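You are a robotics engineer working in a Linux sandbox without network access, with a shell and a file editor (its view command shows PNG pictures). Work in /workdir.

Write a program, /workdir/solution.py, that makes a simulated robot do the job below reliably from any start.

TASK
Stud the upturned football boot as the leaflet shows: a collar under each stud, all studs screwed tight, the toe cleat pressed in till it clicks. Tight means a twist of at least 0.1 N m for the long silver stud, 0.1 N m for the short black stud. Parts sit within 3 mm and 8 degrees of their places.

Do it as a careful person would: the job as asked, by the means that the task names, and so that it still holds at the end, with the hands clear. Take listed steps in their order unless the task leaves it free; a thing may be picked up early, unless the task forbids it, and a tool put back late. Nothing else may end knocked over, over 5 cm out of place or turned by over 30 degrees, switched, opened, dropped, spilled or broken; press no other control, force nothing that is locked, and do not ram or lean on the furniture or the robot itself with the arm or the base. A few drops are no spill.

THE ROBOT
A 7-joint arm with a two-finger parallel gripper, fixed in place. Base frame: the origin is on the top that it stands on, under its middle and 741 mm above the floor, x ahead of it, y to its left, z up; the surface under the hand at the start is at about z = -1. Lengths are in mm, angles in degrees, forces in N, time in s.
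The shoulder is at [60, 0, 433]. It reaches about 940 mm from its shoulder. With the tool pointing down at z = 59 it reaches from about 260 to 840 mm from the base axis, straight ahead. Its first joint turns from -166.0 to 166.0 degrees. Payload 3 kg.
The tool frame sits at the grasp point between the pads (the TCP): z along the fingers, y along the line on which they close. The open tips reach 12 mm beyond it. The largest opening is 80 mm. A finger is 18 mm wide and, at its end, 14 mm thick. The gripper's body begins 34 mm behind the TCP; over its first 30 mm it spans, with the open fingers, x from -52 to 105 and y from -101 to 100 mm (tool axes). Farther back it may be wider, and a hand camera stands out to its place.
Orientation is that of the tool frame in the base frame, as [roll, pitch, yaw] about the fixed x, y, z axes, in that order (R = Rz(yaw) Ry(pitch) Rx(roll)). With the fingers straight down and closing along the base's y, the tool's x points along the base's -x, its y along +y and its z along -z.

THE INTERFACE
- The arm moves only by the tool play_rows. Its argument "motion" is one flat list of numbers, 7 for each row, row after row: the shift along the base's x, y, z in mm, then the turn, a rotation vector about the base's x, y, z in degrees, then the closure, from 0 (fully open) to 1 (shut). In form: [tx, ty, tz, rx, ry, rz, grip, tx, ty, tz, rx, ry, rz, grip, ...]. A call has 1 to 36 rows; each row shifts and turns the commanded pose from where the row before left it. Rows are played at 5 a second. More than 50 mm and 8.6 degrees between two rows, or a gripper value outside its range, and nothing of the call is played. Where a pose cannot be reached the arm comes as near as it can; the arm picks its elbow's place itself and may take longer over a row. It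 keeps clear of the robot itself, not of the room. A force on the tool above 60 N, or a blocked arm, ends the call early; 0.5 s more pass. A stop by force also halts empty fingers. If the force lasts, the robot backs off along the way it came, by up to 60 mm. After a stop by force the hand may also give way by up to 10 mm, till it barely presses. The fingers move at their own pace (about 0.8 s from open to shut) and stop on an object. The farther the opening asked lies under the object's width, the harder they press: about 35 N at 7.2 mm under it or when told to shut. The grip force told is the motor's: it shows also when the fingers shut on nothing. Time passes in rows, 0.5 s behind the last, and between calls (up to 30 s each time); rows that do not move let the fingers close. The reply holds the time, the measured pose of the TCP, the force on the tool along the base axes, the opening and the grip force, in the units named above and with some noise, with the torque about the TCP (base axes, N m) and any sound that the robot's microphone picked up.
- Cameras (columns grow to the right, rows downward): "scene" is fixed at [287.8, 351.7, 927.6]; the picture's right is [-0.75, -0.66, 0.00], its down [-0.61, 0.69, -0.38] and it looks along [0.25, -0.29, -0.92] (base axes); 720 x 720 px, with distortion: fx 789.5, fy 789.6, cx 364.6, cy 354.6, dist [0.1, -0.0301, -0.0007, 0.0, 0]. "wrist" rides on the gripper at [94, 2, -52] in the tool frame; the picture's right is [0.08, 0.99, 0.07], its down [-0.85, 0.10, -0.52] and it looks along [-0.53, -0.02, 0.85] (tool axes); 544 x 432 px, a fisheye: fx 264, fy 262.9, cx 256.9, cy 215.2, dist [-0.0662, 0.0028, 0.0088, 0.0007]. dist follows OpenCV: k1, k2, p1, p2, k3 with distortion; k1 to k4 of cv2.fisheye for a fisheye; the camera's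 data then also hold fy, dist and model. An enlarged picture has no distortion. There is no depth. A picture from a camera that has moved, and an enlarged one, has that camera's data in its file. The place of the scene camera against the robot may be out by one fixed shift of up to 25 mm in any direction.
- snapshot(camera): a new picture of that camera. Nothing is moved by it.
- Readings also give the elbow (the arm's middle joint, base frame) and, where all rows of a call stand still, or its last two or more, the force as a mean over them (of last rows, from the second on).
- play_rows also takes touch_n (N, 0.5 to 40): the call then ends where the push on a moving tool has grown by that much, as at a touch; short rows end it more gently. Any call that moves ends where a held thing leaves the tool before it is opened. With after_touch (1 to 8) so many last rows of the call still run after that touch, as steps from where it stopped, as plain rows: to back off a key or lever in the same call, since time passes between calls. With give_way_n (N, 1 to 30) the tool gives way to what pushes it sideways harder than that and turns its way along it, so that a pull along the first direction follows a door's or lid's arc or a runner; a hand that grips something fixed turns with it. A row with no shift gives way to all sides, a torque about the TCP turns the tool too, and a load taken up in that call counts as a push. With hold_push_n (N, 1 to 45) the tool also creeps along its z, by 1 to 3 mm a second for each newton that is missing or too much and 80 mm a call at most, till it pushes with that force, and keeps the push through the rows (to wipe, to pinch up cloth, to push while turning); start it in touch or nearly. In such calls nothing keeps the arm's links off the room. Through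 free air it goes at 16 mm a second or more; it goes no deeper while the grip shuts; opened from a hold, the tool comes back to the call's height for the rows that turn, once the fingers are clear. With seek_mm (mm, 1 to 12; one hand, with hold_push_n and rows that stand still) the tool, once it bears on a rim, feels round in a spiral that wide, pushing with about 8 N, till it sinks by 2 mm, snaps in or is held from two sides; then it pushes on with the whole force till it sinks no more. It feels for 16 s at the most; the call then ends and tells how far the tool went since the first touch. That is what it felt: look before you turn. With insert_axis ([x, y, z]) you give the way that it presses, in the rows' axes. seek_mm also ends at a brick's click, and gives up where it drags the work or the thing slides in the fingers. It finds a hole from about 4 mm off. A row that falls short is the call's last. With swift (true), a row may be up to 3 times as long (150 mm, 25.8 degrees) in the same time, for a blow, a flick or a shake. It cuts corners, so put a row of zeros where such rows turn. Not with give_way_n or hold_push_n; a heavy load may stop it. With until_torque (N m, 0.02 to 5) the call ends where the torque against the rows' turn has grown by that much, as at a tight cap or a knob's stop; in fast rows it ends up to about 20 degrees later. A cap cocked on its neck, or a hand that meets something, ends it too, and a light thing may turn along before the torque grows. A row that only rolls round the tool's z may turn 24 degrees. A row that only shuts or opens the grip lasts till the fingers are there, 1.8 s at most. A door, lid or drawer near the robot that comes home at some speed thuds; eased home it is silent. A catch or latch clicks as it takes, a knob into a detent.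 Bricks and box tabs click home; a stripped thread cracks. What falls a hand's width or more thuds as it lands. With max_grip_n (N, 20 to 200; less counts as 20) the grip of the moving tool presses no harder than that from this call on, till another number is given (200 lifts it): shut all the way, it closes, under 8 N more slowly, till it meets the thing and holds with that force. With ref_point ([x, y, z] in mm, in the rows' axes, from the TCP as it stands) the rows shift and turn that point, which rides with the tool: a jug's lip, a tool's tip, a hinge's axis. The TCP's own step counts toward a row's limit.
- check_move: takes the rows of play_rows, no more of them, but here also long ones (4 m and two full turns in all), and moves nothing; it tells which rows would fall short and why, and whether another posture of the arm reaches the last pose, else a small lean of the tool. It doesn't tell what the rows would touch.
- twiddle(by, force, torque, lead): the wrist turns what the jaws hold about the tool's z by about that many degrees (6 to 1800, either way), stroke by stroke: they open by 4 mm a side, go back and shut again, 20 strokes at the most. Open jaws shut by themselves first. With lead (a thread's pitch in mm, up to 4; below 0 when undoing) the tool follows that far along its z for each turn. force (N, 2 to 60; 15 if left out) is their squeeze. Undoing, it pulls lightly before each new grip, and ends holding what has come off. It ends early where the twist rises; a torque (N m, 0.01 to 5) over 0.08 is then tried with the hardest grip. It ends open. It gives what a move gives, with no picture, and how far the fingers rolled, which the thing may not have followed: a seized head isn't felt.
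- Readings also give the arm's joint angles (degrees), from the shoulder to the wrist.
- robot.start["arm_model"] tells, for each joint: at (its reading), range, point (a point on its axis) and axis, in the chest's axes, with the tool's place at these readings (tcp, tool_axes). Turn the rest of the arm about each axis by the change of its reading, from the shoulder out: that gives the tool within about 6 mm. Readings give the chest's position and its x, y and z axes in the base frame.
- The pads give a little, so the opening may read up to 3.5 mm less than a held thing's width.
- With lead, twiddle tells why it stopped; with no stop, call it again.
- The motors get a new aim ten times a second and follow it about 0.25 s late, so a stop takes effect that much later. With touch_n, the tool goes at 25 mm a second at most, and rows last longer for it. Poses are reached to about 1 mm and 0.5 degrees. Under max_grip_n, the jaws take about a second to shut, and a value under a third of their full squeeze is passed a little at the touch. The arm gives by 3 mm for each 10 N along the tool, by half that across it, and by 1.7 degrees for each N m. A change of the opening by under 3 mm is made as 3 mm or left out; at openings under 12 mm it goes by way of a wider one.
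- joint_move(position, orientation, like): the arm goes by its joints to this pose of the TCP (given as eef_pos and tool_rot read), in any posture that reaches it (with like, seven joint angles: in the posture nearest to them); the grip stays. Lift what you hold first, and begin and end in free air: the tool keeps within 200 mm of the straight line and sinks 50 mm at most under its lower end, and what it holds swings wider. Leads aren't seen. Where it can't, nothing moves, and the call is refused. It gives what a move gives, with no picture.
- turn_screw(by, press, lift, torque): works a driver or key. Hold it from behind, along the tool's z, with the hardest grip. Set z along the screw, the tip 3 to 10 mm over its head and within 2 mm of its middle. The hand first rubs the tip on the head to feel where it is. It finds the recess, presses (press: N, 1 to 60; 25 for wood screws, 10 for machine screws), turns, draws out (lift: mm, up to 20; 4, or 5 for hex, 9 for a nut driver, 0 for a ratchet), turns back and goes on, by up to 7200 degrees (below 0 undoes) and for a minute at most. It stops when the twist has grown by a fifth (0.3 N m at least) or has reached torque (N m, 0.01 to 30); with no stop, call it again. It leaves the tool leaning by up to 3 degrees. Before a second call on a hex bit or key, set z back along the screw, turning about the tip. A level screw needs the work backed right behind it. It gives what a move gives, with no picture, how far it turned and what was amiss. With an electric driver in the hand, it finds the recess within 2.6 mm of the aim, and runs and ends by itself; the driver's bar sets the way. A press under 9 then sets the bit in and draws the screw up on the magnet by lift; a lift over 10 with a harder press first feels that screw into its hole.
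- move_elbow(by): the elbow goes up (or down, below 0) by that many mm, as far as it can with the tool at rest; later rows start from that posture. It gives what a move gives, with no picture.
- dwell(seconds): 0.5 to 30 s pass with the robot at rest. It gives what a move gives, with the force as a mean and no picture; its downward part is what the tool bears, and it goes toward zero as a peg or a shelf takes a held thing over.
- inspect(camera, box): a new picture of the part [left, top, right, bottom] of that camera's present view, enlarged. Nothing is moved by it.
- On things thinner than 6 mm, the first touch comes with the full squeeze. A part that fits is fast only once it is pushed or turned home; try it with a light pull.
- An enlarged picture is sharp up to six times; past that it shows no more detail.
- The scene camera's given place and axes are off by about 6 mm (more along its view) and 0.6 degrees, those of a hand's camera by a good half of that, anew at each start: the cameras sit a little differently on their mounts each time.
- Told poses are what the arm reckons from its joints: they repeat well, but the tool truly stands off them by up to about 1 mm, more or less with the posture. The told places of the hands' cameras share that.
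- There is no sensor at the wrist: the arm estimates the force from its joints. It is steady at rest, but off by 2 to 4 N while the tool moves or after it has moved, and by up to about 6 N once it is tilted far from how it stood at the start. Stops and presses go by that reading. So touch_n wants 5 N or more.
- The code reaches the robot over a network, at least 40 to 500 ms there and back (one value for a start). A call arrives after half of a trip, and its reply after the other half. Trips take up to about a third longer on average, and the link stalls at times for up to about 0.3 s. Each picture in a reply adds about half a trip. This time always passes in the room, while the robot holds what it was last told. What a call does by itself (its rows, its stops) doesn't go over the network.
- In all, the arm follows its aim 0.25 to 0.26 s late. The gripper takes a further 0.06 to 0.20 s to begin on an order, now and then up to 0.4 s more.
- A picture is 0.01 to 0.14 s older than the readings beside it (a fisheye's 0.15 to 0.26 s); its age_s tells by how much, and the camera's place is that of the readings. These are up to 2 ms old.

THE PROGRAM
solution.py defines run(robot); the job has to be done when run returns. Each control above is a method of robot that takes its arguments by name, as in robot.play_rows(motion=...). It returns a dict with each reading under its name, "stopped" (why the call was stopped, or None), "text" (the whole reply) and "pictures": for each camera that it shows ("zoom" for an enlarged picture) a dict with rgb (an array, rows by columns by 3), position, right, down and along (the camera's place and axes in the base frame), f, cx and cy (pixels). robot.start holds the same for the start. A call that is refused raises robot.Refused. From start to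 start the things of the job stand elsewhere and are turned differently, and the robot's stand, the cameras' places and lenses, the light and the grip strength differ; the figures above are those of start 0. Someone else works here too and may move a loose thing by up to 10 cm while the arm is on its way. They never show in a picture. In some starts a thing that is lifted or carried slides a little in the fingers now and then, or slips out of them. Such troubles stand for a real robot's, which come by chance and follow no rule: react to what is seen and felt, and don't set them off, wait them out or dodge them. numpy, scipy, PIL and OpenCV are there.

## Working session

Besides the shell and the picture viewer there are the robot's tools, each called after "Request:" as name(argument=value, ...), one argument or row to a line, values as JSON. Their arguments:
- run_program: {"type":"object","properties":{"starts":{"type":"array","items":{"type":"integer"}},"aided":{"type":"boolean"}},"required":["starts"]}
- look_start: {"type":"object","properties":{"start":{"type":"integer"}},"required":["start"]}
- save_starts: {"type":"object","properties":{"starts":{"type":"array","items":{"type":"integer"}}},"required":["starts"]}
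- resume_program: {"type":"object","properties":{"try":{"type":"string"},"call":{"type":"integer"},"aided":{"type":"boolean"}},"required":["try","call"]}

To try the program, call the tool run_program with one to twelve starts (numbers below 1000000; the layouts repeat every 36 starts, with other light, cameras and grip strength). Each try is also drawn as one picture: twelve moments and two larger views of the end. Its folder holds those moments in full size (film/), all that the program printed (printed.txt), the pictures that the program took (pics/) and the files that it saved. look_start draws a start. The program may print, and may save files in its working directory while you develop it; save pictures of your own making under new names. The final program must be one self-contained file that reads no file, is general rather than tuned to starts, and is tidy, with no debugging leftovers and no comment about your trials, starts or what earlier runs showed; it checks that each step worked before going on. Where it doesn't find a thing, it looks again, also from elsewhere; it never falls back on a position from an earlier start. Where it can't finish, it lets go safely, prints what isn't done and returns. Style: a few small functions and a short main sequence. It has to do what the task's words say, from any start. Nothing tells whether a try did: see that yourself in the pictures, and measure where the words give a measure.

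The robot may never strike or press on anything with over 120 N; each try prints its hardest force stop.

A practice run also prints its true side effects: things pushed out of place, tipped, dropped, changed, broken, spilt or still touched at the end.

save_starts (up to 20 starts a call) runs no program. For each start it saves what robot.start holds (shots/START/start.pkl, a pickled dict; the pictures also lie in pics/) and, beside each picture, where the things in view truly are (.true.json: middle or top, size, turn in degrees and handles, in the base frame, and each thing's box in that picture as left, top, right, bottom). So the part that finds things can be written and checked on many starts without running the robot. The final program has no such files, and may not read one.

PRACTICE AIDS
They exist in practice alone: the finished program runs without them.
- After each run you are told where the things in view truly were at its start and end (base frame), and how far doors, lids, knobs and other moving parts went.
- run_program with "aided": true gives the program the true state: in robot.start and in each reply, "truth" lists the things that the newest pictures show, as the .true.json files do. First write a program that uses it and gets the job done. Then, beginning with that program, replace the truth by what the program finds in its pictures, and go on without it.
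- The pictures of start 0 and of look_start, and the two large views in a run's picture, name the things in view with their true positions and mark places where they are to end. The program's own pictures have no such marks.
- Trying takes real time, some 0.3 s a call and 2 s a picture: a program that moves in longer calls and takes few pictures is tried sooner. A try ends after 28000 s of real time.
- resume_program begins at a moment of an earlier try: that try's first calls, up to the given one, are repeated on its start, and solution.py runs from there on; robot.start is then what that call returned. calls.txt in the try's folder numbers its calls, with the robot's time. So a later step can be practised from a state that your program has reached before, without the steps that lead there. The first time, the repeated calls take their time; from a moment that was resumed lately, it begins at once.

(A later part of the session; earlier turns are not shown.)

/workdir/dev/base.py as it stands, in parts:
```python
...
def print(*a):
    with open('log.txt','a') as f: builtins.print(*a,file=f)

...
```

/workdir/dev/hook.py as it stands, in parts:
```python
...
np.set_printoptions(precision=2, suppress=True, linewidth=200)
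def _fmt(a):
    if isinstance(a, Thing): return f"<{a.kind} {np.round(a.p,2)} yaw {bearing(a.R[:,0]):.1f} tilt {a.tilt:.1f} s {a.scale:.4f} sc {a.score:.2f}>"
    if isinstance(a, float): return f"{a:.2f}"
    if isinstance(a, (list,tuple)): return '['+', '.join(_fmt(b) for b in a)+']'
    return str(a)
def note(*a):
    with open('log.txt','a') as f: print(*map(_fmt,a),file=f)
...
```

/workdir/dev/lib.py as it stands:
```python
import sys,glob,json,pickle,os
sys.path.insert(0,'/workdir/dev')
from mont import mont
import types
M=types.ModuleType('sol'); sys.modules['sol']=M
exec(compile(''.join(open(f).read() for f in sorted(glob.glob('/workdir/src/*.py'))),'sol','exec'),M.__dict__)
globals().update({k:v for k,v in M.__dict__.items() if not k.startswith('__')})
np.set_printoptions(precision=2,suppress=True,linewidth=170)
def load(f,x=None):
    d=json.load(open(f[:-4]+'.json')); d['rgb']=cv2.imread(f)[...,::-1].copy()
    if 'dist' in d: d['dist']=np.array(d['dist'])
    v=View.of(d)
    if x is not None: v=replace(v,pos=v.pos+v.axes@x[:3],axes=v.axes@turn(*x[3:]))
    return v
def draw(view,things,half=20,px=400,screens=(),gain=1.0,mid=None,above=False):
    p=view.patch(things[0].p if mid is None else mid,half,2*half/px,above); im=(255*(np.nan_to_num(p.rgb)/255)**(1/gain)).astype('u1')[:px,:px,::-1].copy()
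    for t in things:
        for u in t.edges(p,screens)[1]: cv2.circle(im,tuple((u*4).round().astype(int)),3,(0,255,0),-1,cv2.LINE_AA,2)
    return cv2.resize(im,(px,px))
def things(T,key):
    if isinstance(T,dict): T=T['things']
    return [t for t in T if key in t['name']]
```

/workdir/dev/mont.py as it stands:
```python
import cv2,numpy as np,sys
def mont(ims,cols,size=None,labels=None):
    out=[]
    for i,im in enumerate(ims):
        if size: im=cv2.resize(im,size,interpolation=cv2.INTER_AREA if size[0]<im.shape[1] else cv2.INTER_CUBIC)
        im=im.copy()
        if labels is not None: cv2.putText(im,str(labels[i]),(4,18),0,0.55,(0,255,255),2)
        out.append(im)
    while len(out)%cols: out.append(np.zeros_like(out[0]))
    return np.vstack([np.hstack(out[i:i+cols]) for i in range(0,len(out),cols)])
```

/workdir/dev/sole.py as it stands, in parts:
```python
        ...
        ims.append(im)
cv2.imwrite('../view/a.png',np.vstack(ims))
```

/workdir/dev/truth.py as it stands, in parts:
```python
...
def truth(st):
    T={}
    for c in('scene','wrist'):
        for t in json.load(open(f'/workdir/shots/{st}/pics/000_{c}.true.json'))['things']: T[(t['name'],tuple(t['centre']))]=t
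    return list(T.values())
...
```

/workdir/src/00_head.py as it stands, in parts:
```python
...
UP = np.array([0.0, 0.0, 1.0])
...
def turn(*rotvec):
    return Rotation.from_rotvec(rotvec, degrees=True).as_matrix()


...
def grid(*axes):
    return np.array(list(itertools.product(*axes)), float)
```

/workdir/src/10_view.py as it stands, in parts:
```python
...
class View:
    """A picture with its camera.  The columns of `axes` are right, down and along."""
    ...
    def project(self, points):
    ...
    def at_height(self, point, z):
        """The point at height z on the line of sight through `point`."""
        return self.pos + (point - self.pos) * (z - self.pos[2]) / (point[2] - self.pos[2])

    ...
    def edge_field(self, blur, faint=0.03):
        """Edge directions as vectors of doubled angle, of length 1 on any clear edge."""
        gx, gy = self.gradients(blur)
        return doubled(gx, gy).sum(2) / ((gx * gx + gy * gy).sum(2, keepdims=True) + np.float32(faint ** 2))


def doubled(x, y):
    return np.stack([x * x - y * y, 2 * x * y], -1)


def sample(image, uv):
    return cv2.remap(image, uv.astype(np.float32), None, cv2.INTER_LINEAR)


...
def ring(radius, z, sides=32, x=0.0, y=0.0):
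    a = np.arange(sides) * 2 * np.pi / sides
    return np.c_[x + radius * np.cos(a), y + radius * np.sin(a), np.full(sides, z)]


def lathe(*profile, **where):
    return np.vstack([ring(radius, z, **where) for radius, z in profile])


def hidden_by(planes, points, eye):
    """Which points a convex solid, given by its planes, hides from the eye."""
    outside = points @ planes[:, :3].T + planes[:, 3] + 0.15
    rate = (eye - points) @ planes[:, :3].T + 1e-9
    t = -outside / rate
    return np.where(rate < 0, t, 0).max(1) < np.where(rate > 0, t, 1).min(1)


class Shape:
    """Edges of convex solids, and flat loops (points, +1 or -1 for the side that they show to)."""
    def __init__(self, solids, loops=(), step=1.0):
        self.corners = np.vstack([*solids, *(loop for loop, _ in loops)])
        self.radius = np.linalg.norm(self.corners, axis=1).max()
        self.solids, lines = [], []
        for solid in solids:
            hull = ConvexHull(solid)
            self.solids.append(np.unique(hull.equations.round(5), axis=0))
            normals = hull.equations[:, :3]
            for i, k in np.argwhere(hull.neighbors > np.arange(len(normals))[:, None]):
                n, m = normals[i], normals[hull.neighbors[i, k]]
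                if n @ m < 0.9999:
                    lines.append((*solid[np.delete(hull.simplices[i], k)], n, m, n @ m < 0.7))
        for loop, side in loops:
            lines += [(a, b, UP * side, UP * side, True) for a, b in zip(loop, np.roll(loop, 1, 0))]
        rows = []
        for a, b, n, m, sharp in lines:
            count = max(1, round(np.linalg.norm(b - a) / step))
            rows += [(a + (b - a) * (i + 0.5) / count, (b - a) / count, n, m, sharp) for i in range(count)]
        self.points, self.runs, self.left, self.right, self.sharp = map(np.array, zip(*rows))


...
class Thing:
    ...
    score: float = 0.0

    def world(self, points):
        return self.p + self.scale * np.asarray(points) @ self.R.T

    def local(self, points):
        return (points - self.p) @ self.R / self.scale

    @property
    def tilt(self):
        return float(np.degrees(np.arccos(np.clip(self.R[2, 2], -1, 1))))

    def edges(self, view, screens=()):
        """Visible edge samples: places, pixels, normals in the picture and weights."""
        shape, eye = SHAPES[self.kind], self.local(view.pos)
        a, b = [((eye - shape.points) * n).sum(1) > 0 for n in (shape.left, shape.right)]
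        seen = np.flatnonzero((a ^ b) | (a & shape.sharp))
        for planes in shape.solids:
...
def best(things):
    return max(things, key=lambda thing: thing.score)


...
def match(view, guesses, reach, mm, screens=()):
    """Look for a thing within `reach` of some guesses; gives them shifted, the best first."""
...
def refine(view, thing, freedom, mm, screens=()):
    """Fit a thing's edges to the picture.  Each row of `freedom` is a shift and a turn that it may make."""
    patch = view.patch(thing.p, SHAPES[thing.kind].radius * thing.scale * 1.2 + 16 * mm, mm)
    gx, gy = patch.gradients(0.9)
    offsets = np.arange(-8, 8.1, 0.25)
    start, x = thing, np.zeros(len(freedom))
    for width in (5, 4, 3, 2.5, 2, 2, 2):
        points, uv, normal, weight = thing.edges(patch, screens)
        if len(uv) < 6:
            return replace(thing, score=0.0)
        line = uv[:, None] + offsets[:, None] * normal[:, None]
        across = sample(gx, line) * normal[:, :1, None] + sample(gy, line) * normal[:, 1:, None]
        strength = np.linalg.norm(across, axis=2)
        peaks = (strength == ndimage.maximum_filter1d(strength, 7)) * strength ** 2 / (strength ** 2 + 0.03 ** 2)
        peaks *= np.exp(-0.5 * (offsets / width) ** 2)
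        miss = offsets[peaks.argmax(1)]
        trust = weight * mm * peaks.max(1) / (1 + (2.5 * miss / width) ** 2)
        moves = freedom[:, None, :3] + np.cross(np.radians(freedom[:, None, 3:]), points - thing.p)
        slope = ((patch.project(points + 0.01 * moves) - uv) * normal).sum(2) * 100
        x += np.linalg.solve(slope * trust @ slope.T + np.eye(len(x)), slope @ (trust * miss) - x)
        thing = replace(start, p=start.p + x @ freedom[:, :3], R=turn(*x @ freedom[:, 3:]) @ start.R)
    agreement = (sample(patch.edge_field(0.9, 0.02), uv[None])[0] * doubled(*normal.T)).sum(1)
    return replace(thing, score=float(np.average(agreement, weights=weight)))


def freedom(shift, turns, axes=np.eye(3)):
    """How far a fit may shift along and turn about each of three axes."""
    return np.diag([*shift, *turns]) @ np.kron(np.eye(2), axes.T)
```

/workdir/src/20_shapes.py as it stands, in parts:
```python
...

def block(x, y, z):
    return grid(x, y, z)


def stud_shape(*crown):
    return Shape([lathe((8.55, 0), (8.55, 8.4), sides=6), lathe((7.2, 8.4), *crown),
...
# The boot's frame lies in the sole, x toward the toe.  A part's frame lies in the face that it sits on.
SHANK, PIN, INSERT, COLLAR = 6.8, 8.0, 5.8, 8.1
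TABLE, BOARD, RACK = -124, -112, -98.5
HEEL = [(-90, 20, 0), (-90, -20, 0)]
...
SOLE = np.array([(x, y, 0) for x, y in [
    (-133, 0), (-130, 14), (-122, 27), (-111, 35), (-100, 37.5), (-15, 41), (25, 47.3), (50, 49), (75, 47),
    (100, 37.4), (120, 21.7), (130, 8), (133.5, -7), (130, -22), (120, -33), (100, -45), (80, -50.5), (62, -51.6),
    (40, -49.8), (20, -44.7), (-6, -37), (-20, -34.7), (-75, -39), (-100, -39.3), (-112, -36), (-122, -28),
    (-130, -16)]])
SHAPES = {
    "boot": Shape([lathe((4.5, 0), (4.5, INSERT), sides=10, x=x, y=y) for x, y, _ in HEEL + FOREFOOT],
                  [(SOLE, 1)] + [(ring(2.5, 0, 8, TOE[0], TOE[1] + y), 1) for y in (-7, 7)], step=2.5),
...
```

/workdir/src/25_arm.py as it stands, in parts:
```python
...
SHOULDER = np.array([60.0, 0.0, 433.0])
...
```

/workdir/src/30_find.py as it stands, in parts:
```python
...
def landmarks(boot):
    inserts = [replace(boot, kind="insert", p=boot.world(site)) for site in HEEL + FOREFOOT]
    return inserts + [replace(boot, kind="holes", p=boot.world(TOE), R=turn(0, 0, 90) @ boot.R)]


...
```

View /workdir/view/a.png

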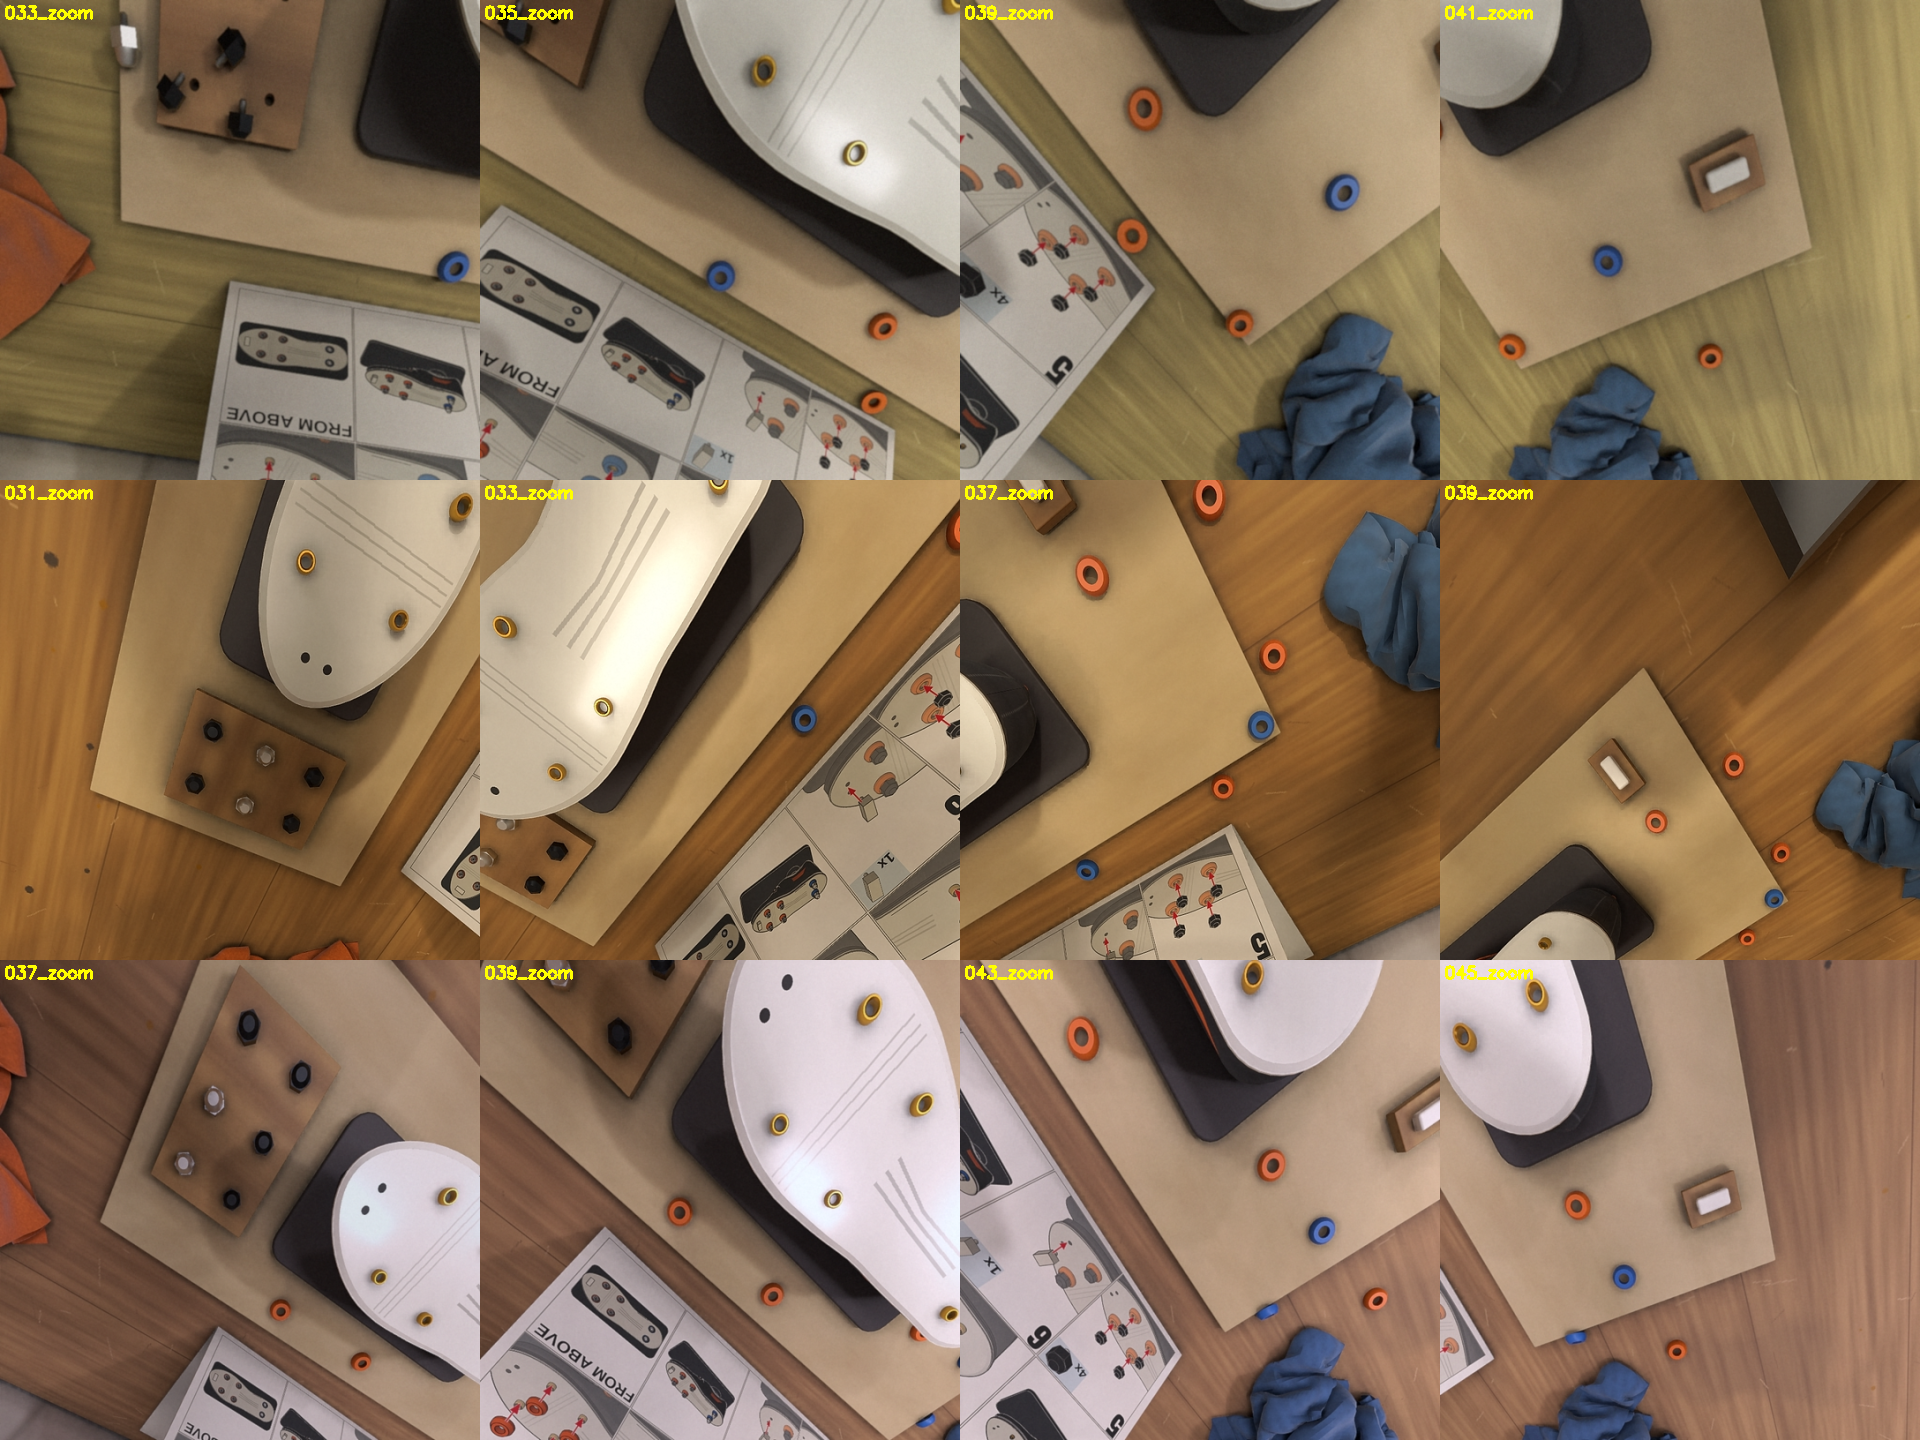

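```bash
cd /workdir/dev && cat >> lib.py <<'EOF'
def unplain(o):
    if isinstance(o,dict) and 'focal' in o: return View(**o)
    if isinstance(o,dict) and 'kind' in o and 'R' in o: return Thing(**o)
    if isinstance(o,list): return [unplain(x) for x in o]
    if isinstance(o,dict): return {k:unplain(x) for k,x in o.items()}
    return o
def kept(f): return unplain(pickle.load(open(f,'rb')))
h=open('/workdir/dev/hook.py').read(); exec(h[h.index('def _fmt'):h.index('def note')])
def note(*a): print(*map(_fmt,a))
M.note=note
def plane(v,T,xs,ys,k,g=10):
    X,Y=np.meshgrid(np.arange(*xs,1/k),np.arange(ys[1],ys[0],-1/k))
    im=sample(v.rgb,v.project(T.world(np.stack([X,Y,0*X],-1))))[...,::-1].copy()
    for a in range(*xs,g): im[::3,int((a-xs[0])*k)]=(0,200,0) if a%50 else (0,0,255)
    for a in range(ys[0]+g,ys[1],g): im[int((ys[1]-a)*k),::3]=(0,200,0) if a%50 else (0,0,255)
    return im
EOF
python3 - <<'EOF'
from lib import *
D=kept('../runs/013_start28/survey.pkl'); B=D['boot']; V=[v for v,_ in D['views']]
B=replace(B,R=turn(0,0,.2)@B.R)
at=lambda z:replace(B,p=B.world([0,0,z]))
a=np.hstack([plane(V[0],at(-98.5),(150,290),(-80,80),4),plane(V[3],at(-99),(-250,-170),(-140,20),4),plane(V[3],at(-104),(-150,-70),(-80,80),4),plane(V[3],at(-112),(-300,-100),(-160,160),2),plane(V[0],at(-112),(100,300),(-160,160),2)])
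D=kept('../runs/013_start0/survey.pkl')
R=turn(0,0,-133); L=Thing('l',np.array([691,-96,-1])+R@[0,-96.5,0],R@turn(63,0,0),1)
b=plane(D['wide'],L,(-250,250),(-20,320),2,50)
D=kept('../runs/013_start21/survey.pkl')
R=turn(0,0,-135); L=Thing('l',np.array([653,-34,-1])+R@[0,-96.5,0],R@turn(63,0,0),1)
c=plane(D['wide'],L,(-250,250),(-20,320),2,50)
cv2.imwrite('../view/a.png',np.vstack([a,np.hstack([b,c])]))
EOF
```

```text
(no output)
```

View /workdir/view/a.png

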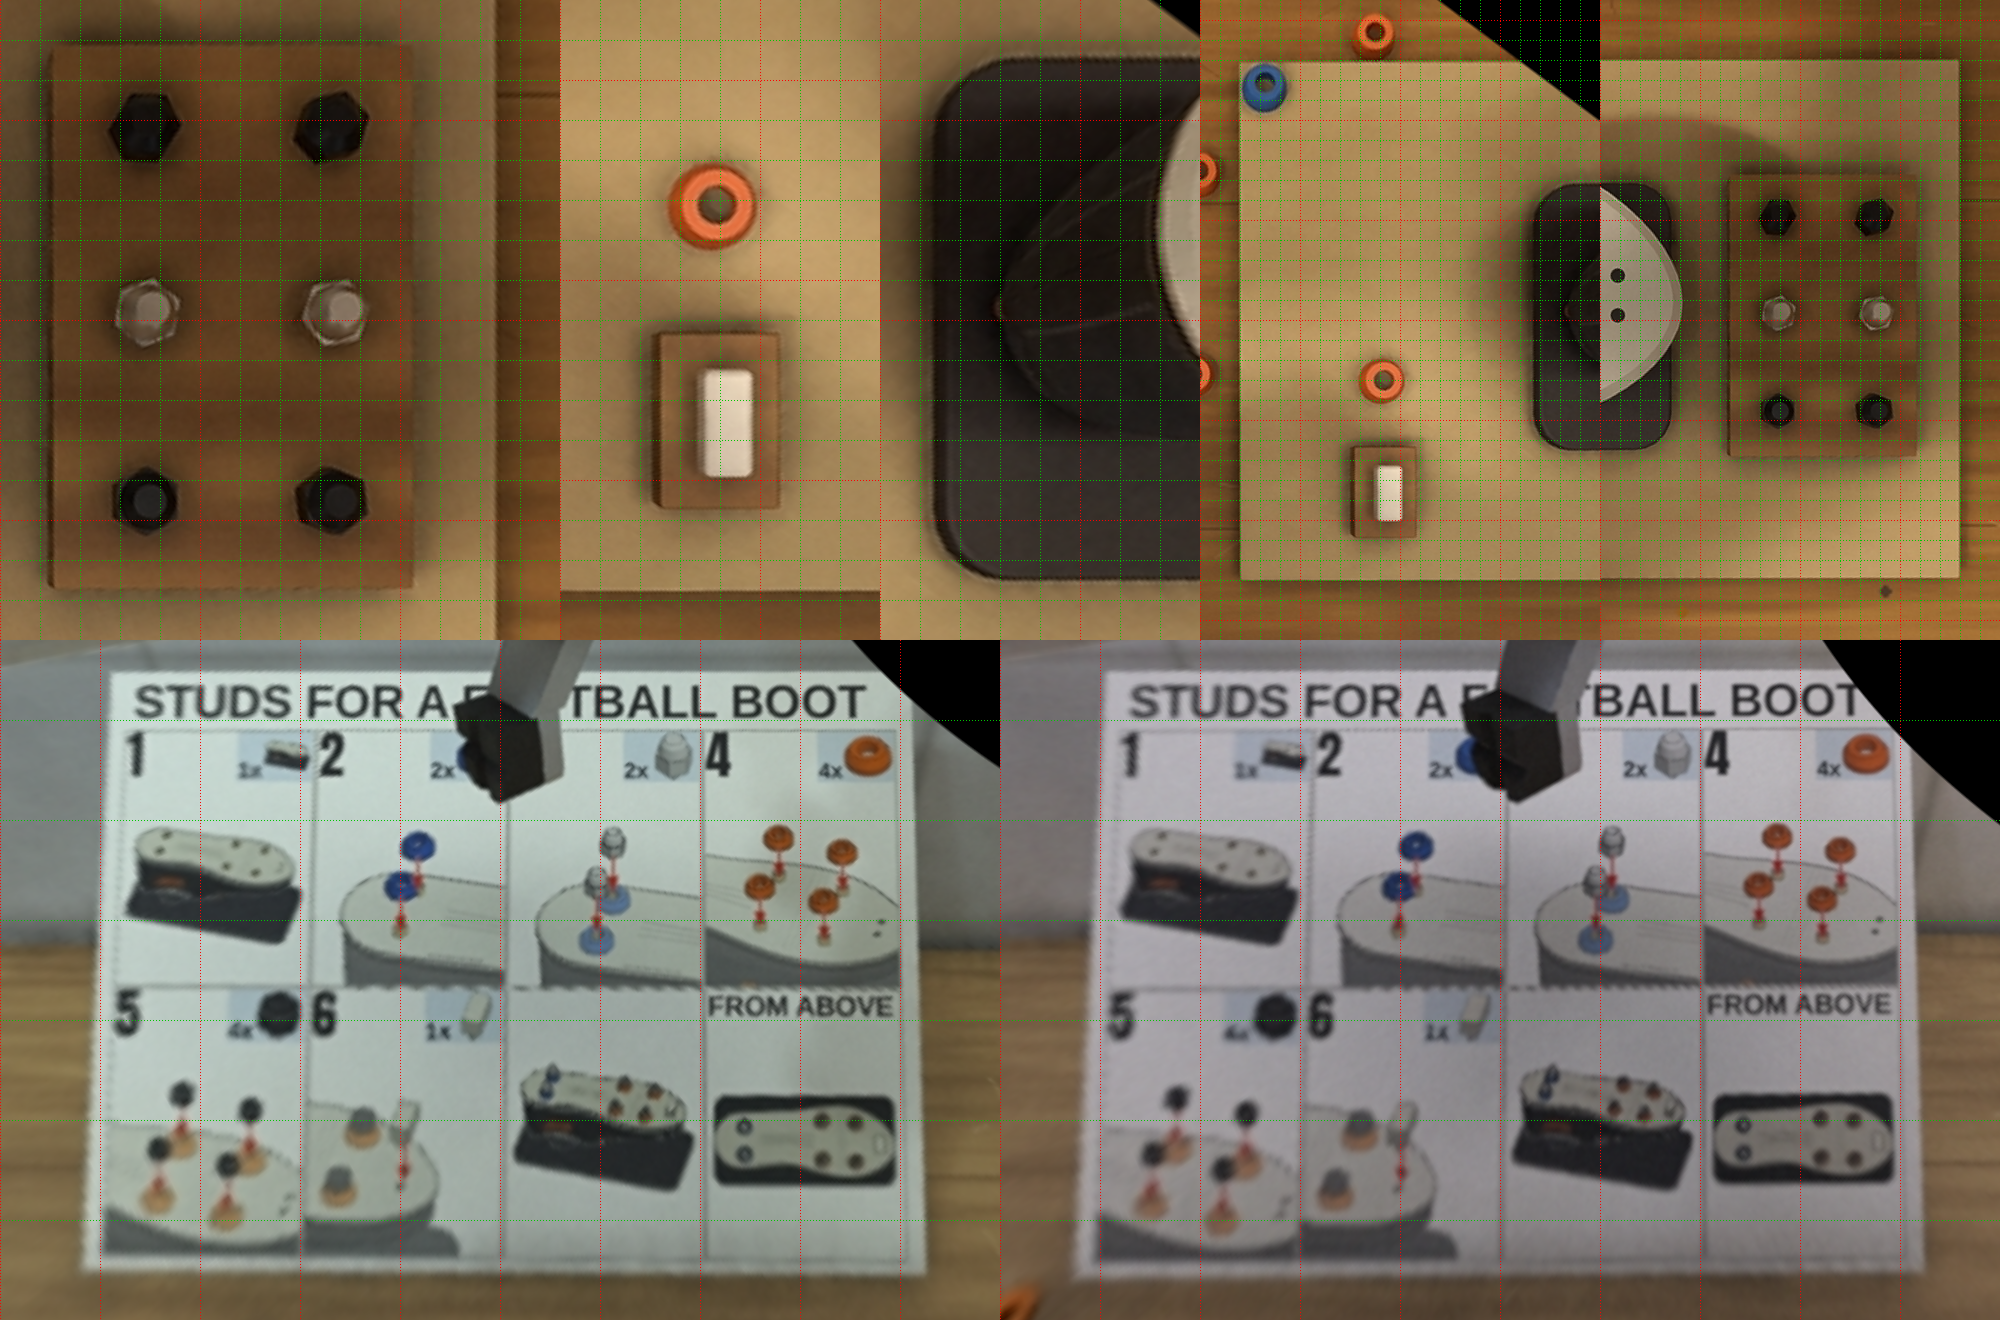

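```bash
cd /workdir && python3 - <<'EOF'
s=open('src/20_shapes.py').read()
s=s.replace('''def block(x, y, z):
    return grid(x, y, z)


''','').replace("6.8, 8.0, 5.8, 8.1","7.0, 8.0, 5.8, 8.1").replace("TABLE, BOARD, RACK = -124, -112, -98.5","TABLE, BOARD, PLATE, RACK = -124, -112, -104, -98.5")
s=s.replace('''SHAPES = {
''','''TRAYS = [grid((-280, 280), (-130, 130), (TABLE, BOARD)), grid((163, 253), (-68, 68), (BOARD, RACK)),
         grid((-225, -195), (-107, -63), (BOARD, RACK))]
SHAPES = {
    "board": Shape(TRAYS, step=4),
    "leaflet": Shape([], [(np.array([(-210, 0, 2), (210, 0, 2), (210, 72, 126), (-210, 72, 126)]), 1)], step=4),
''')
open('src/20_shapes.py','w').write(s)
s=open('src/10_view.py').read()
s=s.replace('''def hidden_by(''','''def planes_of(corners):
    return np.unique(ConvexHull(corners).equations.round(5), axis=0)


def outside(planes, points):
    """How far points lie outside a convex solid."""
    return (points @ planes[:, :3].T + planes[:, 3]).max(-1)


def hidden_by(''').replace('''    outside = points @ planes[:, :3].T + planes[:, 3] + 0.15
    rate = (eye - points) @ planes[:, :3].T + 1e-9
    t = -outside / rate''','''    rate = (eye - points) @ planes[:, :3].T + 1e-9
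    t = -(points @ planes[:, :3].T + planes[:, 3] + 0.15) / rate''').replace("np.unique(hull.equations.round(5), axis=0))","planes_of(solid))")
s=s.replace('''    @property
    def tilt(self):''','''    def carry(self, other, to):
        """Where another thing ends if it rides along while this one moves to a new pose."""
        return replace(other, p=to.world(self.local(other.p)), R=to.R @ self.R.T @ other.R)

    @property
    def middle(self):
        return self.world([0, 0, 4])

    @property
    def tilt(self):''')
open('src/10_view.py','w').write(s)
EOF
cat > src/40_bench.py <<'EOF'


# ---------------------------------------------------------------- the bench and its loose parts

ROBOT_FOOT = [grid((-170, 152), (-120, 220), (0, 100)), lathe((95, 100), (85, 520), sides=12, x=SHOULDER[0])]
LEAFLET = np.array([(x, y, z) for x in (-210, 210) for y, z in ((0, 0), (0, 3), (151, 265), (193, 0))])
TINTS = {"blue collar": (-0.4, 0.45, -0.25), "orange collar": (0.75, -0.6, -0.25), "black stud": (0.05, 0, -0.75),
         "silver stud": (0.12, -0.12, -0.2), "cleat": (0, 0, 0)}


@dataclass
class Bench:
    """What is known of the things on the table."""
    boot: Thing
    board: Thing
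    leaflet: Thing
    white: np.ndarray
    loose: tuple = ()
    fitted: tuple = ()

    def with_boot(self, boot):
        return replace(self, boot=boot, fitted=tuple(self.boot.carry(part, boot) for part in self.fitted))

    def floors(self):
        """Solids that a part may lie on, from the table up, each with the height of its top."""
        solids = [self.board.world(grid((-2000, 2000), (-2000, 2000), (2 * TABLE, TABLE))),
                  *map(self.board.world, TRAYS), self.boot.world(grid((-136, 136), (-65, 65), (BOARD, PLATE))),
                  self.boot.world(np.r_[SOLE, SOLE + PLATE * UP])]
        return [(planes_of(solid), solid[:, 2].max()) for solid in solids]

    def furniture(self):
        return [planes for planes, _ in self.floors()] + [*map(planes_of, ROBOT_FOOT + [self.leaflet.world(LEAFLET)])]

    def obstacles(self, apart_from):
        parts = [part for part in (*self.loose, *self.fitted, *landmarks(self.boot)[:6])
                 if np.hypot(*(part.middle - apart_from)[:2]) > 11]
        return self.furniture() + [np.c_[FACETS, -(part.world(SHAPES[part.kind].corners) @ FACETS.T).max(0)]
                                   for part in parts]


FACETS = np.r_[ring(1, 0, 12), [UP]]


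def ground(floors, points):
    """The height of the highest floor under each point."""
    return np.max([np.where(outside(planes, points * [1, 1, 0] + (top - 1) * UP) < 0, top, -np.inf)
                   for planes, top in floors], axis=0)


def stances(kind):
    """The ways in which a part may stand or lie."""
    if "collar" in kind:
        ways = [(0, 0), (180, 0), *grid((25, 52, 128), range(0, 360, 30))]
    else:
        ways = [*grid([0], range(0, 60 if "stud" in kind else 180, 15)), *grid([90], range(0, 360, 15))]
    return [turn(0, 0, yaw) @ turn(tilt, 0, 0) for tilt, yaw in ways]


def rest_on(view, part, level):
    """Move a part along the line of sight until its body rests on a level."""
    body = SHAPES[part.kind].corners
    drop = part.world(body[body[:, 2] >= 0])[:, 2].min() - level
    return replace(part, p=part.p + view.at_height(part.middle, part.middle[2] - drop) - part.middle)


def examine(view, bench, kind, spot, reach):
    """The best fit of a part of this kind that rests near a spot."""
    floors, scale = bench.floors(), bench.boot.scale
    screens = [planes for planes, _ in floors]
    mm = np.linalg.norm(spot - view.pos) / 1000
    fits = []
    for level in set(ground(floors, spot + ring(12, 0, 8))):
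        guesses = [rest_on(view, Thing(kind, spot - 4 * R[:, 2], R, scale), level) for R in stances(kind)]
        for part in match(view, guesses, reach, 0.25 + mm, screens)[:3]:
            lean = 0 if part.tilt % 180 < 1 else 6
            part = refine(view, part, freedom([2, 2, 0], [lean, lean, 8]), mm, screens)
            fits.append(replace(rest_on(view, part, level), score=part.score - 0.01 * lean))
    return best(fits)


def tint(rgb, white):
    r, g, b = np.log((rgb + 6) / (white + 6))
    return np.array([r - g, b - g, 0.4 * g])


def blobs(view, middle):
    """Spots of about a part's size that stand out from their surroundings, each with its colour."""
    rgb = view.patch(middle, 200, 1, from_above=True).rgb
    round_about = cv2.medianBlur(np.nan_to_num(rgb).astype(np.uint8), 45)
    contrast = np.nan_to_num(np.linalg.norm(np.log((rgb + 25) / (round_about + 25.0)), axis=2))
    strength = ndimage.gaussian_filter(contrast, 5.5) - ndimage.gaussian_filter(contrast, 14)
    peaks = (strength == ndimage.maximum_filter(strength, 15)) & (strength > 0.035)
    for v, u in np.argwhere(peaks & ndimage.minimum_filter(rgb[..., 0] >= 0, 21, mode="constant")):
        near = np.s_[v - 9:v + 10, u - 9:u + 10]
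        yield middle + [u - 200, 200 - v, 0], np.median(rgb[near][contrast[near] >= np.median(contrast[near])], axis=0)


def parts_in(view, bench, middle):
    """The loose parts that a picture shows round a point."""
    floors, furniture = bench.floors(), bench.furniture()
    for point, rgb in blobs(view, middle):
        spots = np.array([view.at_height(point, top + 5) for _, top in floors])
        spot = spots[ground(floors, spots) > spots[:, 2] - 6][-1]
        if (any(hidden_by(planes, spot[None] + 8 * UP, view.pos)[0] for planes in furniture)
                or any(np.linalg.norm(spot - part.p) < 16 for part in bench.fitted)):
            continue
        kinds = [kind for kind in TINTS if np.linalg.norm(tint(rgb, bench.white) - TINTS[kind]) < 0.45]
        if kinds:
            part = best(examine(view, bench, kind, spot, 6) for kind in kinds)
            part.tint = tint(rgb, bench.white)
            yield part


def find_bench(view, boot):
    """Find the board and the leaflet in a wide picture from above."""
    board = match(view, [replace(boot, kind="board", R=turn(0, 0, yaw) @ boot.R) for yaw in range(-6, 7, 2)], 60, 2.5)[0]
    board = refine(view, board, freedom([3, 3, 0], [0, 0, 1]), 1.2)
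    guesses = [Thing("leaflet", board.world([0, 0, TABLE]) + board.R @ [x, y, 0], turn(0, 0, yaw) @ board.R, 1.0)
               for x, y, yaw in grid(range(-120, 121, 6), range(135, 220, 5), range(-8, 9, 2))]
    patch = view.patch(board.world([0, 200, TABLE]), 420, 3)
    field = patch.edge_field(1.2, 0.1)
    leaflet = max(guesses, key=lambda guess: agreement(field, *guess.edges(patch)[1:]))
    leaflet = refine(view, leaflet, freedom([3, 3, 0], [0, 0, 1]), 1.0)
    white = np.median(sample(view.rgb, view.project(boot.world(SOLE * 0.5))[None])[0], axis=0)
    return Bench(boot, board, leaflet, white)
EOF
python3 - <<'EOF'
s=open('/workdir/src/10_view.py').read()
s=s.replace('''    agreement = (sample(patch.edge_field(0.9, 0.02), uv[None])[0] * doubled(*normal.T)).sum(1)
    return replace(thing, score=float(np.average(agreement, weights=weight)))
''','''    return replace(thing, score=agreement(patch.edge_field(0.9, 0.02), uv, normal, weight))


def agreement(field, uv, normal, weight):
    return float(np.average((sample(field, uv[None])[0] * doubled(*normal.T)).sum(1), weights=weight))
''')
open('/workdir/src/10_view.py','w').write(s)
EOF
cd dev; cat > t_surv.py <<'EOF'
from truth import *
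import time
cv2.setNumThreads(1)
def one(d):
    st=int(d.split('start')[1]); D=kept(d+'/survey.pkl'); T=truth(st); out=[]; t0=time.time()
    for _,t in D['views']: T+=things(t,'leaflet')+things(t,'board')
    bench=find_bench(D['wide'],D['boot']); l=things(T,'leaflet'); b=things(T,'board')[0]
    out.append(f"== {st} board {bench.board.score:.2f} {(bench.board.p-b['centre'])[:2]} leaflet {bench.leaflet.score:.2f} {bench.leaflet.local(np.array(l[0]['centre'])) if l else ''} white {bench.white} {time.time()-t0:.1f}")
    P=[t for t in T if t['name'].endswith(('stud','collar','cleat'))]; hits={i:[] for i in range(len(P))}; false=[]
    for (v,_),(x,y) in zip(D['views'],[(210,0),(30,130),(-210,130),(-260,-30)]):
        for p in parts_in(v,bench,bench.board.world([x,y,BOARD])):
            dd=[np.linalg.norm(p.middle-t['centre']) for t in P]; i=int(np.argmin(dd))
            if dd[i]<16: hits[i].append(f"{'' if p.kind.split()[0] in P[i]['name'] else p.kind.upper()} {p.score:.2f} d{dd[i]:.0f} t{p.tilt:.0f} "+(str(p.tint) if not hits[i] else ''))
            elif p.score>.3: false.append(f"{p.kind[:3]} {p.score:.2f} {bench.board.local(p.p).round()}")
    for i,t in enumerate(P): out.append(f"{t['name'][:11]} {t['tilt']:.0f}:"+'|'.join(hits[i]))
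    out.append('false '+'; '.join(false)+f' {time.time()-t0:.1f}')
    return '\n'.join(out)
from multiprocessing import Pool
print('\n'.join(Pool(2).map(one,sys.argv[1:])))
EOF
export OMP_NUM_THREADS=1; time python3 t_surv.py ../runs/013_start{7,28,20,33}
```

```text
== 7 board 0.42 [-0.62 -0.59] leaflet 0.82 [ -0.19  99.68 130.94] white [206. 207. 193.] 1.2
blue stud c 0: 0.96 d1 t0 [-0.13  0.3  -0.52]| 0.95 d1 t0 
blue stud c 0: 0.92 d1 t0 [-0.13  0.42 -0.5 ]
orange stud 0: 0.94 d2 t0 [ 0.58 -0.64 -0.51]| 0.96 d2 t0 
orange stud 0: 0.87 d1 t0 [ 0.67 -0.61 -0.53]| 0.91 d1 t0 
orange stud 0: 0.93 d1 t0 [ 0.62 -0.73 -0.57]
orange stud 180:SILVER STUD 0.60 d15 t0 [ 0.25 -0.33 -0.46]
long silver 90: 0.49 d16 t0 [ 0.04  0.03 -0.05]
long silver 90:
short black 90: 0.45 d4 t0 [ 0.14 -0.15 -0.91]
short black 90:
short black 90:
short black 90: 0.49 d5 t0 [ 0.12 -0.11 -0.88]
white toe c 0:SILVER STUD 0.42 d10 t0 [ 0.26 -0.22 -0.45]| 0.97 d4 t0 |BLACK STUD 0.50 d14 t90 
false cle 0.31 [ 103.  167. -124.]; bla 0.44 [ 113.   53. -104.]; bla 0.53 [ 200.   60. -112.]; cle 0.93 [ 266.  118. -118.]; cle 0.47 [ 270.   58. -112.]; sil 0.32 [ 273.   79. -124.]; ora 0.32 [ 311.  168. -112.]; bla 0.38 [13. 56.  7.]; bla 0.35 [ 7. 55.  7.]; sil 0.31 [23. 30. -0.]; cle 0.37 [   5.  122. -112.]; bla 0.33 [35. 57.  7.]; sil 0.46 [69. 27. -0.]; bla 0.35 [ 118.   47. -104.]; bla 0.56 [ 167.   62. -112.]; cle 0.33 [-372.   42. -124.]; blu 0.43 [-345.   44. -114.]; cle 0.31 [-285.   20. -112.]; cle 0.44 [-291.   50. -112.]; cle 0.30 [-269.    5. -112.]; cle 0.34 [-280.  108. -117.]; bla 0.39 [-124.   55. -104.]; bla 0.31 [-419.   48. -124.]; bla 0.34 [-403.  108. -116.]; sil 0.34 [-274.  -30. -124.]; sil 0.33 [-274.   15. -124.]; cle 0.91 [-268.  -84. -118.]; sil 0.38 [-274.  -51. -124.]; cle 0.91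 [-268.   99. -118.]; cle 0.96 [-275. -116. -124.]; cle 0.40 [-230. -124. -124.]; bla 0.50 [-200.  -66. -112.]; bla 0.39 [-134.  -47. -104.]; sil 0.38 [-105.   49.  -96.] 16.9
== 28 board 0.58 [-0.67 -1.85] leaflet 0.80 [ -0.46 100.54 132.54] white [194. 182. 163.] 1.1
blue stud c 0: 0.97 d1 t0 [-0.33  0.5  -0.31]| 0.95 d1 t0 
blue stud c 0:BLACK STUD 0.67 d3 t0 [ 0.1   0.38 -0.52]| 0.96 d1 t0 
orange stud 0: 0.97 d0 t0 [ 0.56 -0.61 -0.39]| 0.97 d1 t0 
orange stud 0: 0.93 d1 t0 [ 0.57 -0.65 -0.47]| 0.89 d1 t0 
orange stud 0: 0.95 d1 t0 [ 0.69 -0.69 -0.48]
orange stud 0: 0.91 d1 t0 [ 0.53 -0.74 -0.54]| 0.89 d1 t0 
long silver 0: 0.68 d1 t0 [ 0.13 -0.13 -0.29]
long silver 0: 0.58 d2 t0 [ 0.14 -0.13 -0.33]
short black 0: 0.75 d1 t0 [ 0.11 -0.13 -0.84]
short black 0: 0.77 d1 t0 [ 0.18 -0.19 -0.89]| 0.78 d1 t0 
short black 0: 0.87 d1 t0 [ 0.19 -0.13 -0.81]
short black 0: 0.92 d1 t0 [ 0.11 -0.14 -0.8 ]
white toe c 0: 0.95 d3 t0 [ 0.03 -0.02  0.04]|SILVER STUD 0.36 d15 t0 
false ora 0.41 [ 102.  132. -112.]; ora 0.49 [ 123.  125. -100.]; ora 0.40 [ 169.  128. -103.]; ora 0.35 [ 202.  134. -115.]; cle 0.95 [ 275.  119. -124.]; sil 0.40 [  70.   62. -105.]; sil 0.40 [ 168.   64. -112.]; bla 0.40 [ 124.   53. -104.]; cle 0.97 [ 275.   39. -124.]; sil 0.45 [ 78. -28.   0.]; bla 0.69 [121. -14. -96.]; bla 0.32 [  92.  -55. -104.]; bla 0.32 [ 122.  -52. -104.]; sil 0.31 [ 170.  -62. -112.]; cle 0.99 [ 275.  -73. -124.]; cle 0.98 [ 275. -116. -124.]; ora 0.40 [ 157.  181. -112.]; ora 0.32 [ 224.  187. -112.]; cle 0.53 [-120.   58. -112.]; bla 0.33 [-68.  49.   0.]; cle 0.33 [27. 44.  0.]; sil 0.41 [ 24. -22.   0.]; ora 0.36 [-213.  304. -115.]; ora 0.50 [-350.  226. -112.]; ora 0.36 [ -30.  134. -114.]; blu 0.36 [-404.   94. -115.]; cle 0.34 [-356.   72. -124.]; cle 0.43 [-116.   59.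 -112.]; sil 0.51 [-116.  -12. -104.]; cle 0.36 [-128.  -42. -104.]; blu 0.32 [-425.   80. -115.]; blu 0.33 [-396.   46. -116.]; ora 0.47 [-273.   14. -116.]; bla 0.37 [-127.  -27. -103.]; bla 0.30 [-121.  -54. -104.]; sil 0.40 [-219.  -67. -112.]; cle 0.46 [-267. -121. -112.]; cle 0.37 [-216. -121. -112.] 17.0
== 20 board 0.55 [-0.27 -0.79] leaflet 0.74 [ -0.99  96.6  132.25] white [229. 249. 238.] 1.1
blue stud c 60: 0.71 d15 t58 [-0.31  0.65 -0.42]
blue stud c 0: 0.96 d1 t0 [-0.14  0.4  -0.58]| 0.96 d0 t0 
orange stud 0: 0.97 d0 t0 [ 0.74 -0.3  -0.54]| 0.97 d1 t0 
orange stud 0: 0.93 d1 t0 [ 0.76 -0.58 -0.67]
orange stud 0: 0.95 d1 t0 [ 0.87 -0.8  -0.62]| 0.94 d1 t0 
orange stud 0: 0.94 d1 t0 [ 0.72 -0.41 -0.61]| 0.97 d1 t0 
long silver 0: 0.65 d1 t0 [ 0.22  0.04 -0.34]
long silver 0: 0.71 d0 t0 [ 0.24  0.03 -0.39]
short black 0: 0.88 d2 t0 [ 0.23  0.06 -0.91]
short black 0: 0.93 d2 t0 [ 0.26  0.07 -0.99]| 0.88 d2 t0 
short black 0: 0.92 d2 t0 [ 0.26  0.01 -0.91]
short black 0: 0.91 d2 t0 [ 0.24 -0.03 -0.84]
white toe c 0:SILVER STUD 0.35 d14 t0 [ 0.31 -0.17 -0.42]| 0.97 d3 t0 |BLACK STUD 0.51 d14 t93 |SILVER STUD 0.32 d14 t0 
false sil 0.41 [80. 28. -0.]; bla 0.54 [  38.   42. -104.]; sil 0.65 [  91.  -51. -104.]; cle 0.93 [  83.  118. -118.]; bla 0.31 [ 120.   53. -103.]; cle 0.35 [ 150.  -21. -112.]; sil 0.37 [ 164.  124. -124.]; bla 0.36 [ 207.  119. -114.]; bla 0.52 [ 216.   60. -105.]; bla 0.45 [ 244.   60. -104.]; sil 0.35 [ 273.   35. -124.]; cle 0.98 [ 266.  124. -124.]; bla 0.30 [-55.  50.  -0.]; cle 0.92 [ -41.  118. -118.]; cle 0.93 [ -26.  118. -118.]; cle 0.32 [30. 40. -0.]; sil 0.48 [77. 29. -0.]; bla 0.35 [ 100.   57. -104.]; cle 0.93 [  83.  118. -118.]; cle 0.31 [110.  18.  -0.]; bla 0.41 [ 116.   58. -104.]; bla 0.39 [ 126.   12. -104.]; bla 0.44 [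 171.   20. -104.]; bla 0.52 [ 168.   63. -112.]; bla 0.47 [ 214.   60. -104.]; blu 0.44 [-365.   44. -115.]; bla 0.34 [-374.  142. -124.]; sil 0.31 [-274.  -17. -116.]; sil 0.31 [-273.   23. -116.]; cle 0.95 [-275.  117. -124.]; cle 0.40 [-239.  186. -124.]; cle 0.48 [-185.  181. -124.]; cle 0.43 [-144.  186. -124.]; bla 0.43 [-118.   55. -104.]; cle 0.44 [-108.  179. -124.]; cle 0.62 [ -18.  124. -124.]; blu 0.36 [-399.   73. -114.]; blu 0.34 [-356.   32. -112.]; sil 0.33 [-274.  -74. -124.]; sil 0.34 [-274.  -35. -124.]; sil 0.33 [-274.    3. -124.]; cle 0.97 [-275. -118. -124.]; sil 0.33 [-274.   17. -124.]; blu 0.67 [-279.   77. -102.]; cle 0.95 [-275.  117. -124.]; cle 0.98 [-216. -125. -124.]; bla 0.41 [-127.  -47. -104.]; bla 0.33 [-124.   51. -103.] 20.5
== 33 board 0.51 [-3.48 -0.42] leaflet 0.86 [  1.12  99.98 130.79] white [250. 247. 243.] 1.1
blue stud c 0: 0.97 d2 t0 [ 0.    0.38 -0.41]
blue stud c 0: 0.97 d2 t0 [-0.15  0.56 -0.34]| 0.95 d2 t0 
orange stud 0: 0.95 d3 t0 [ 0.67 -0.8  -0.48]
orange stud 0: 0.96 d2 t0 [ 0.63 -0.43 -0.41]| 0.93 d3 t0 
orange stud 0:
orange stud 0:SILVER STUD 0.94 d12 t0 [ 0.17 -0.15 -0.1 ]| 0.93 d3 t0 |SILVER STUD 0.83 d12 t0 | 0.90 d2 t0 
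long silver 0: 0.69 d2 t0 [ 0.15 -0.03 -0.29]
long silver 0: 0.71 d2 t0 [ 0.09  0.02 -0.11]
short black 0: 0.85 d3 t0 [ 0.16  0.   -0.87]| 0.75 d4 t0 
short black 0: 0.83 d3 t0 [ 0.19 -0.06 -0.86]
short black 90:
short black 0: 0.76 d3 t0 [ 0.11  0.02 -0.84]
white toe c 0: 0.95 d4 t0 [-0.01  0.02  0.01]| 0.86 d15 t89 
false sil 0.31 [ 242.  125. -116.]; sil 0.30 [ 184.  125. -116.]; cle 0.88 [ 270.  126. -124.]; cle 0.91 [ 107.  126. -124.]; cle 0.69 [  47.   74. -112.]; bla 0.57 [ 170.   64. -112.]; bla 0.32 [  97.   56. -105.]; cle 0.83 [ 276.   43. -124.]; bla 0.40 [ 123.   29. -105.]; cle 0.81 [ 276.  -12. -124.]; bla 0.84 [ 249.  -23. -112.]; sil 0.67 [ 120.  -18. -104.]; sil 0.42 [ 76. -29.   0.]; cle 0.83 [ 276.  -72. -124.]; sil 0.36 [ 250.  -62. -112.]; sil 0.36 [ 169.  -55. -112.]; bla 0.31 [ 121.  -49. -104.]; bla 0.33 [  82.  -56. -104.]; cle 0.88 [ 276. -116. -124.]; cle 0.93 [ 112.  125. -124.]; cle 0.93 [  62.  125. -124.]; sil 0.31 [ -16.  124. -124.]; cle 0.89 [ 199.   63. -112.]; bla 0.51 [ -40.   54. -104.]; bla 0.38 [-119.   54. -104.]; sil 0.69 [113.  17. -96.]; sil 0.35 [18. 30.  0.]; bla 0.40 [-382.  207. -124.]; sil 0.38 [-372.  169. -124.]; cle 0.45 [-240.  122. -112.]; cle 0.48 [-266.  122. -112.]; blu 0.36 [-352.  104. -112.]; blu 0.39 [-394.   87. -112.]; bla 0.33 [-126.   53. -104.]; cle 0.40 [-376.   43. -124.]; cle 0.44 [-351.   43. -124.]; cle 0.35 [-105.  119. -112.]; cle 0.33 [-115.  119. -112.]; cle 0.40 [-240.  119. -112.]; cle 0.50 [-272.  112. -112.]; blu 0.45 [-388.  112. -115.]; blu 0.46 [-391.  100. -112.]; blu 0.32 [-354.   75. -112.]; blu 0.33 [-381.   40. -114.]; blu 0.31 [-352.   39. -112.]; bla 0.39 [-131.  -16. -104.]; cle 0.86 [-210.  -68. -112.]; cle 0.72 [-275. -117. -124.]; sil 0.86 [-205. -110. -116.] 23.9
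real	0m41.542s
user	1m17.960s
sys	0m0.312s
```

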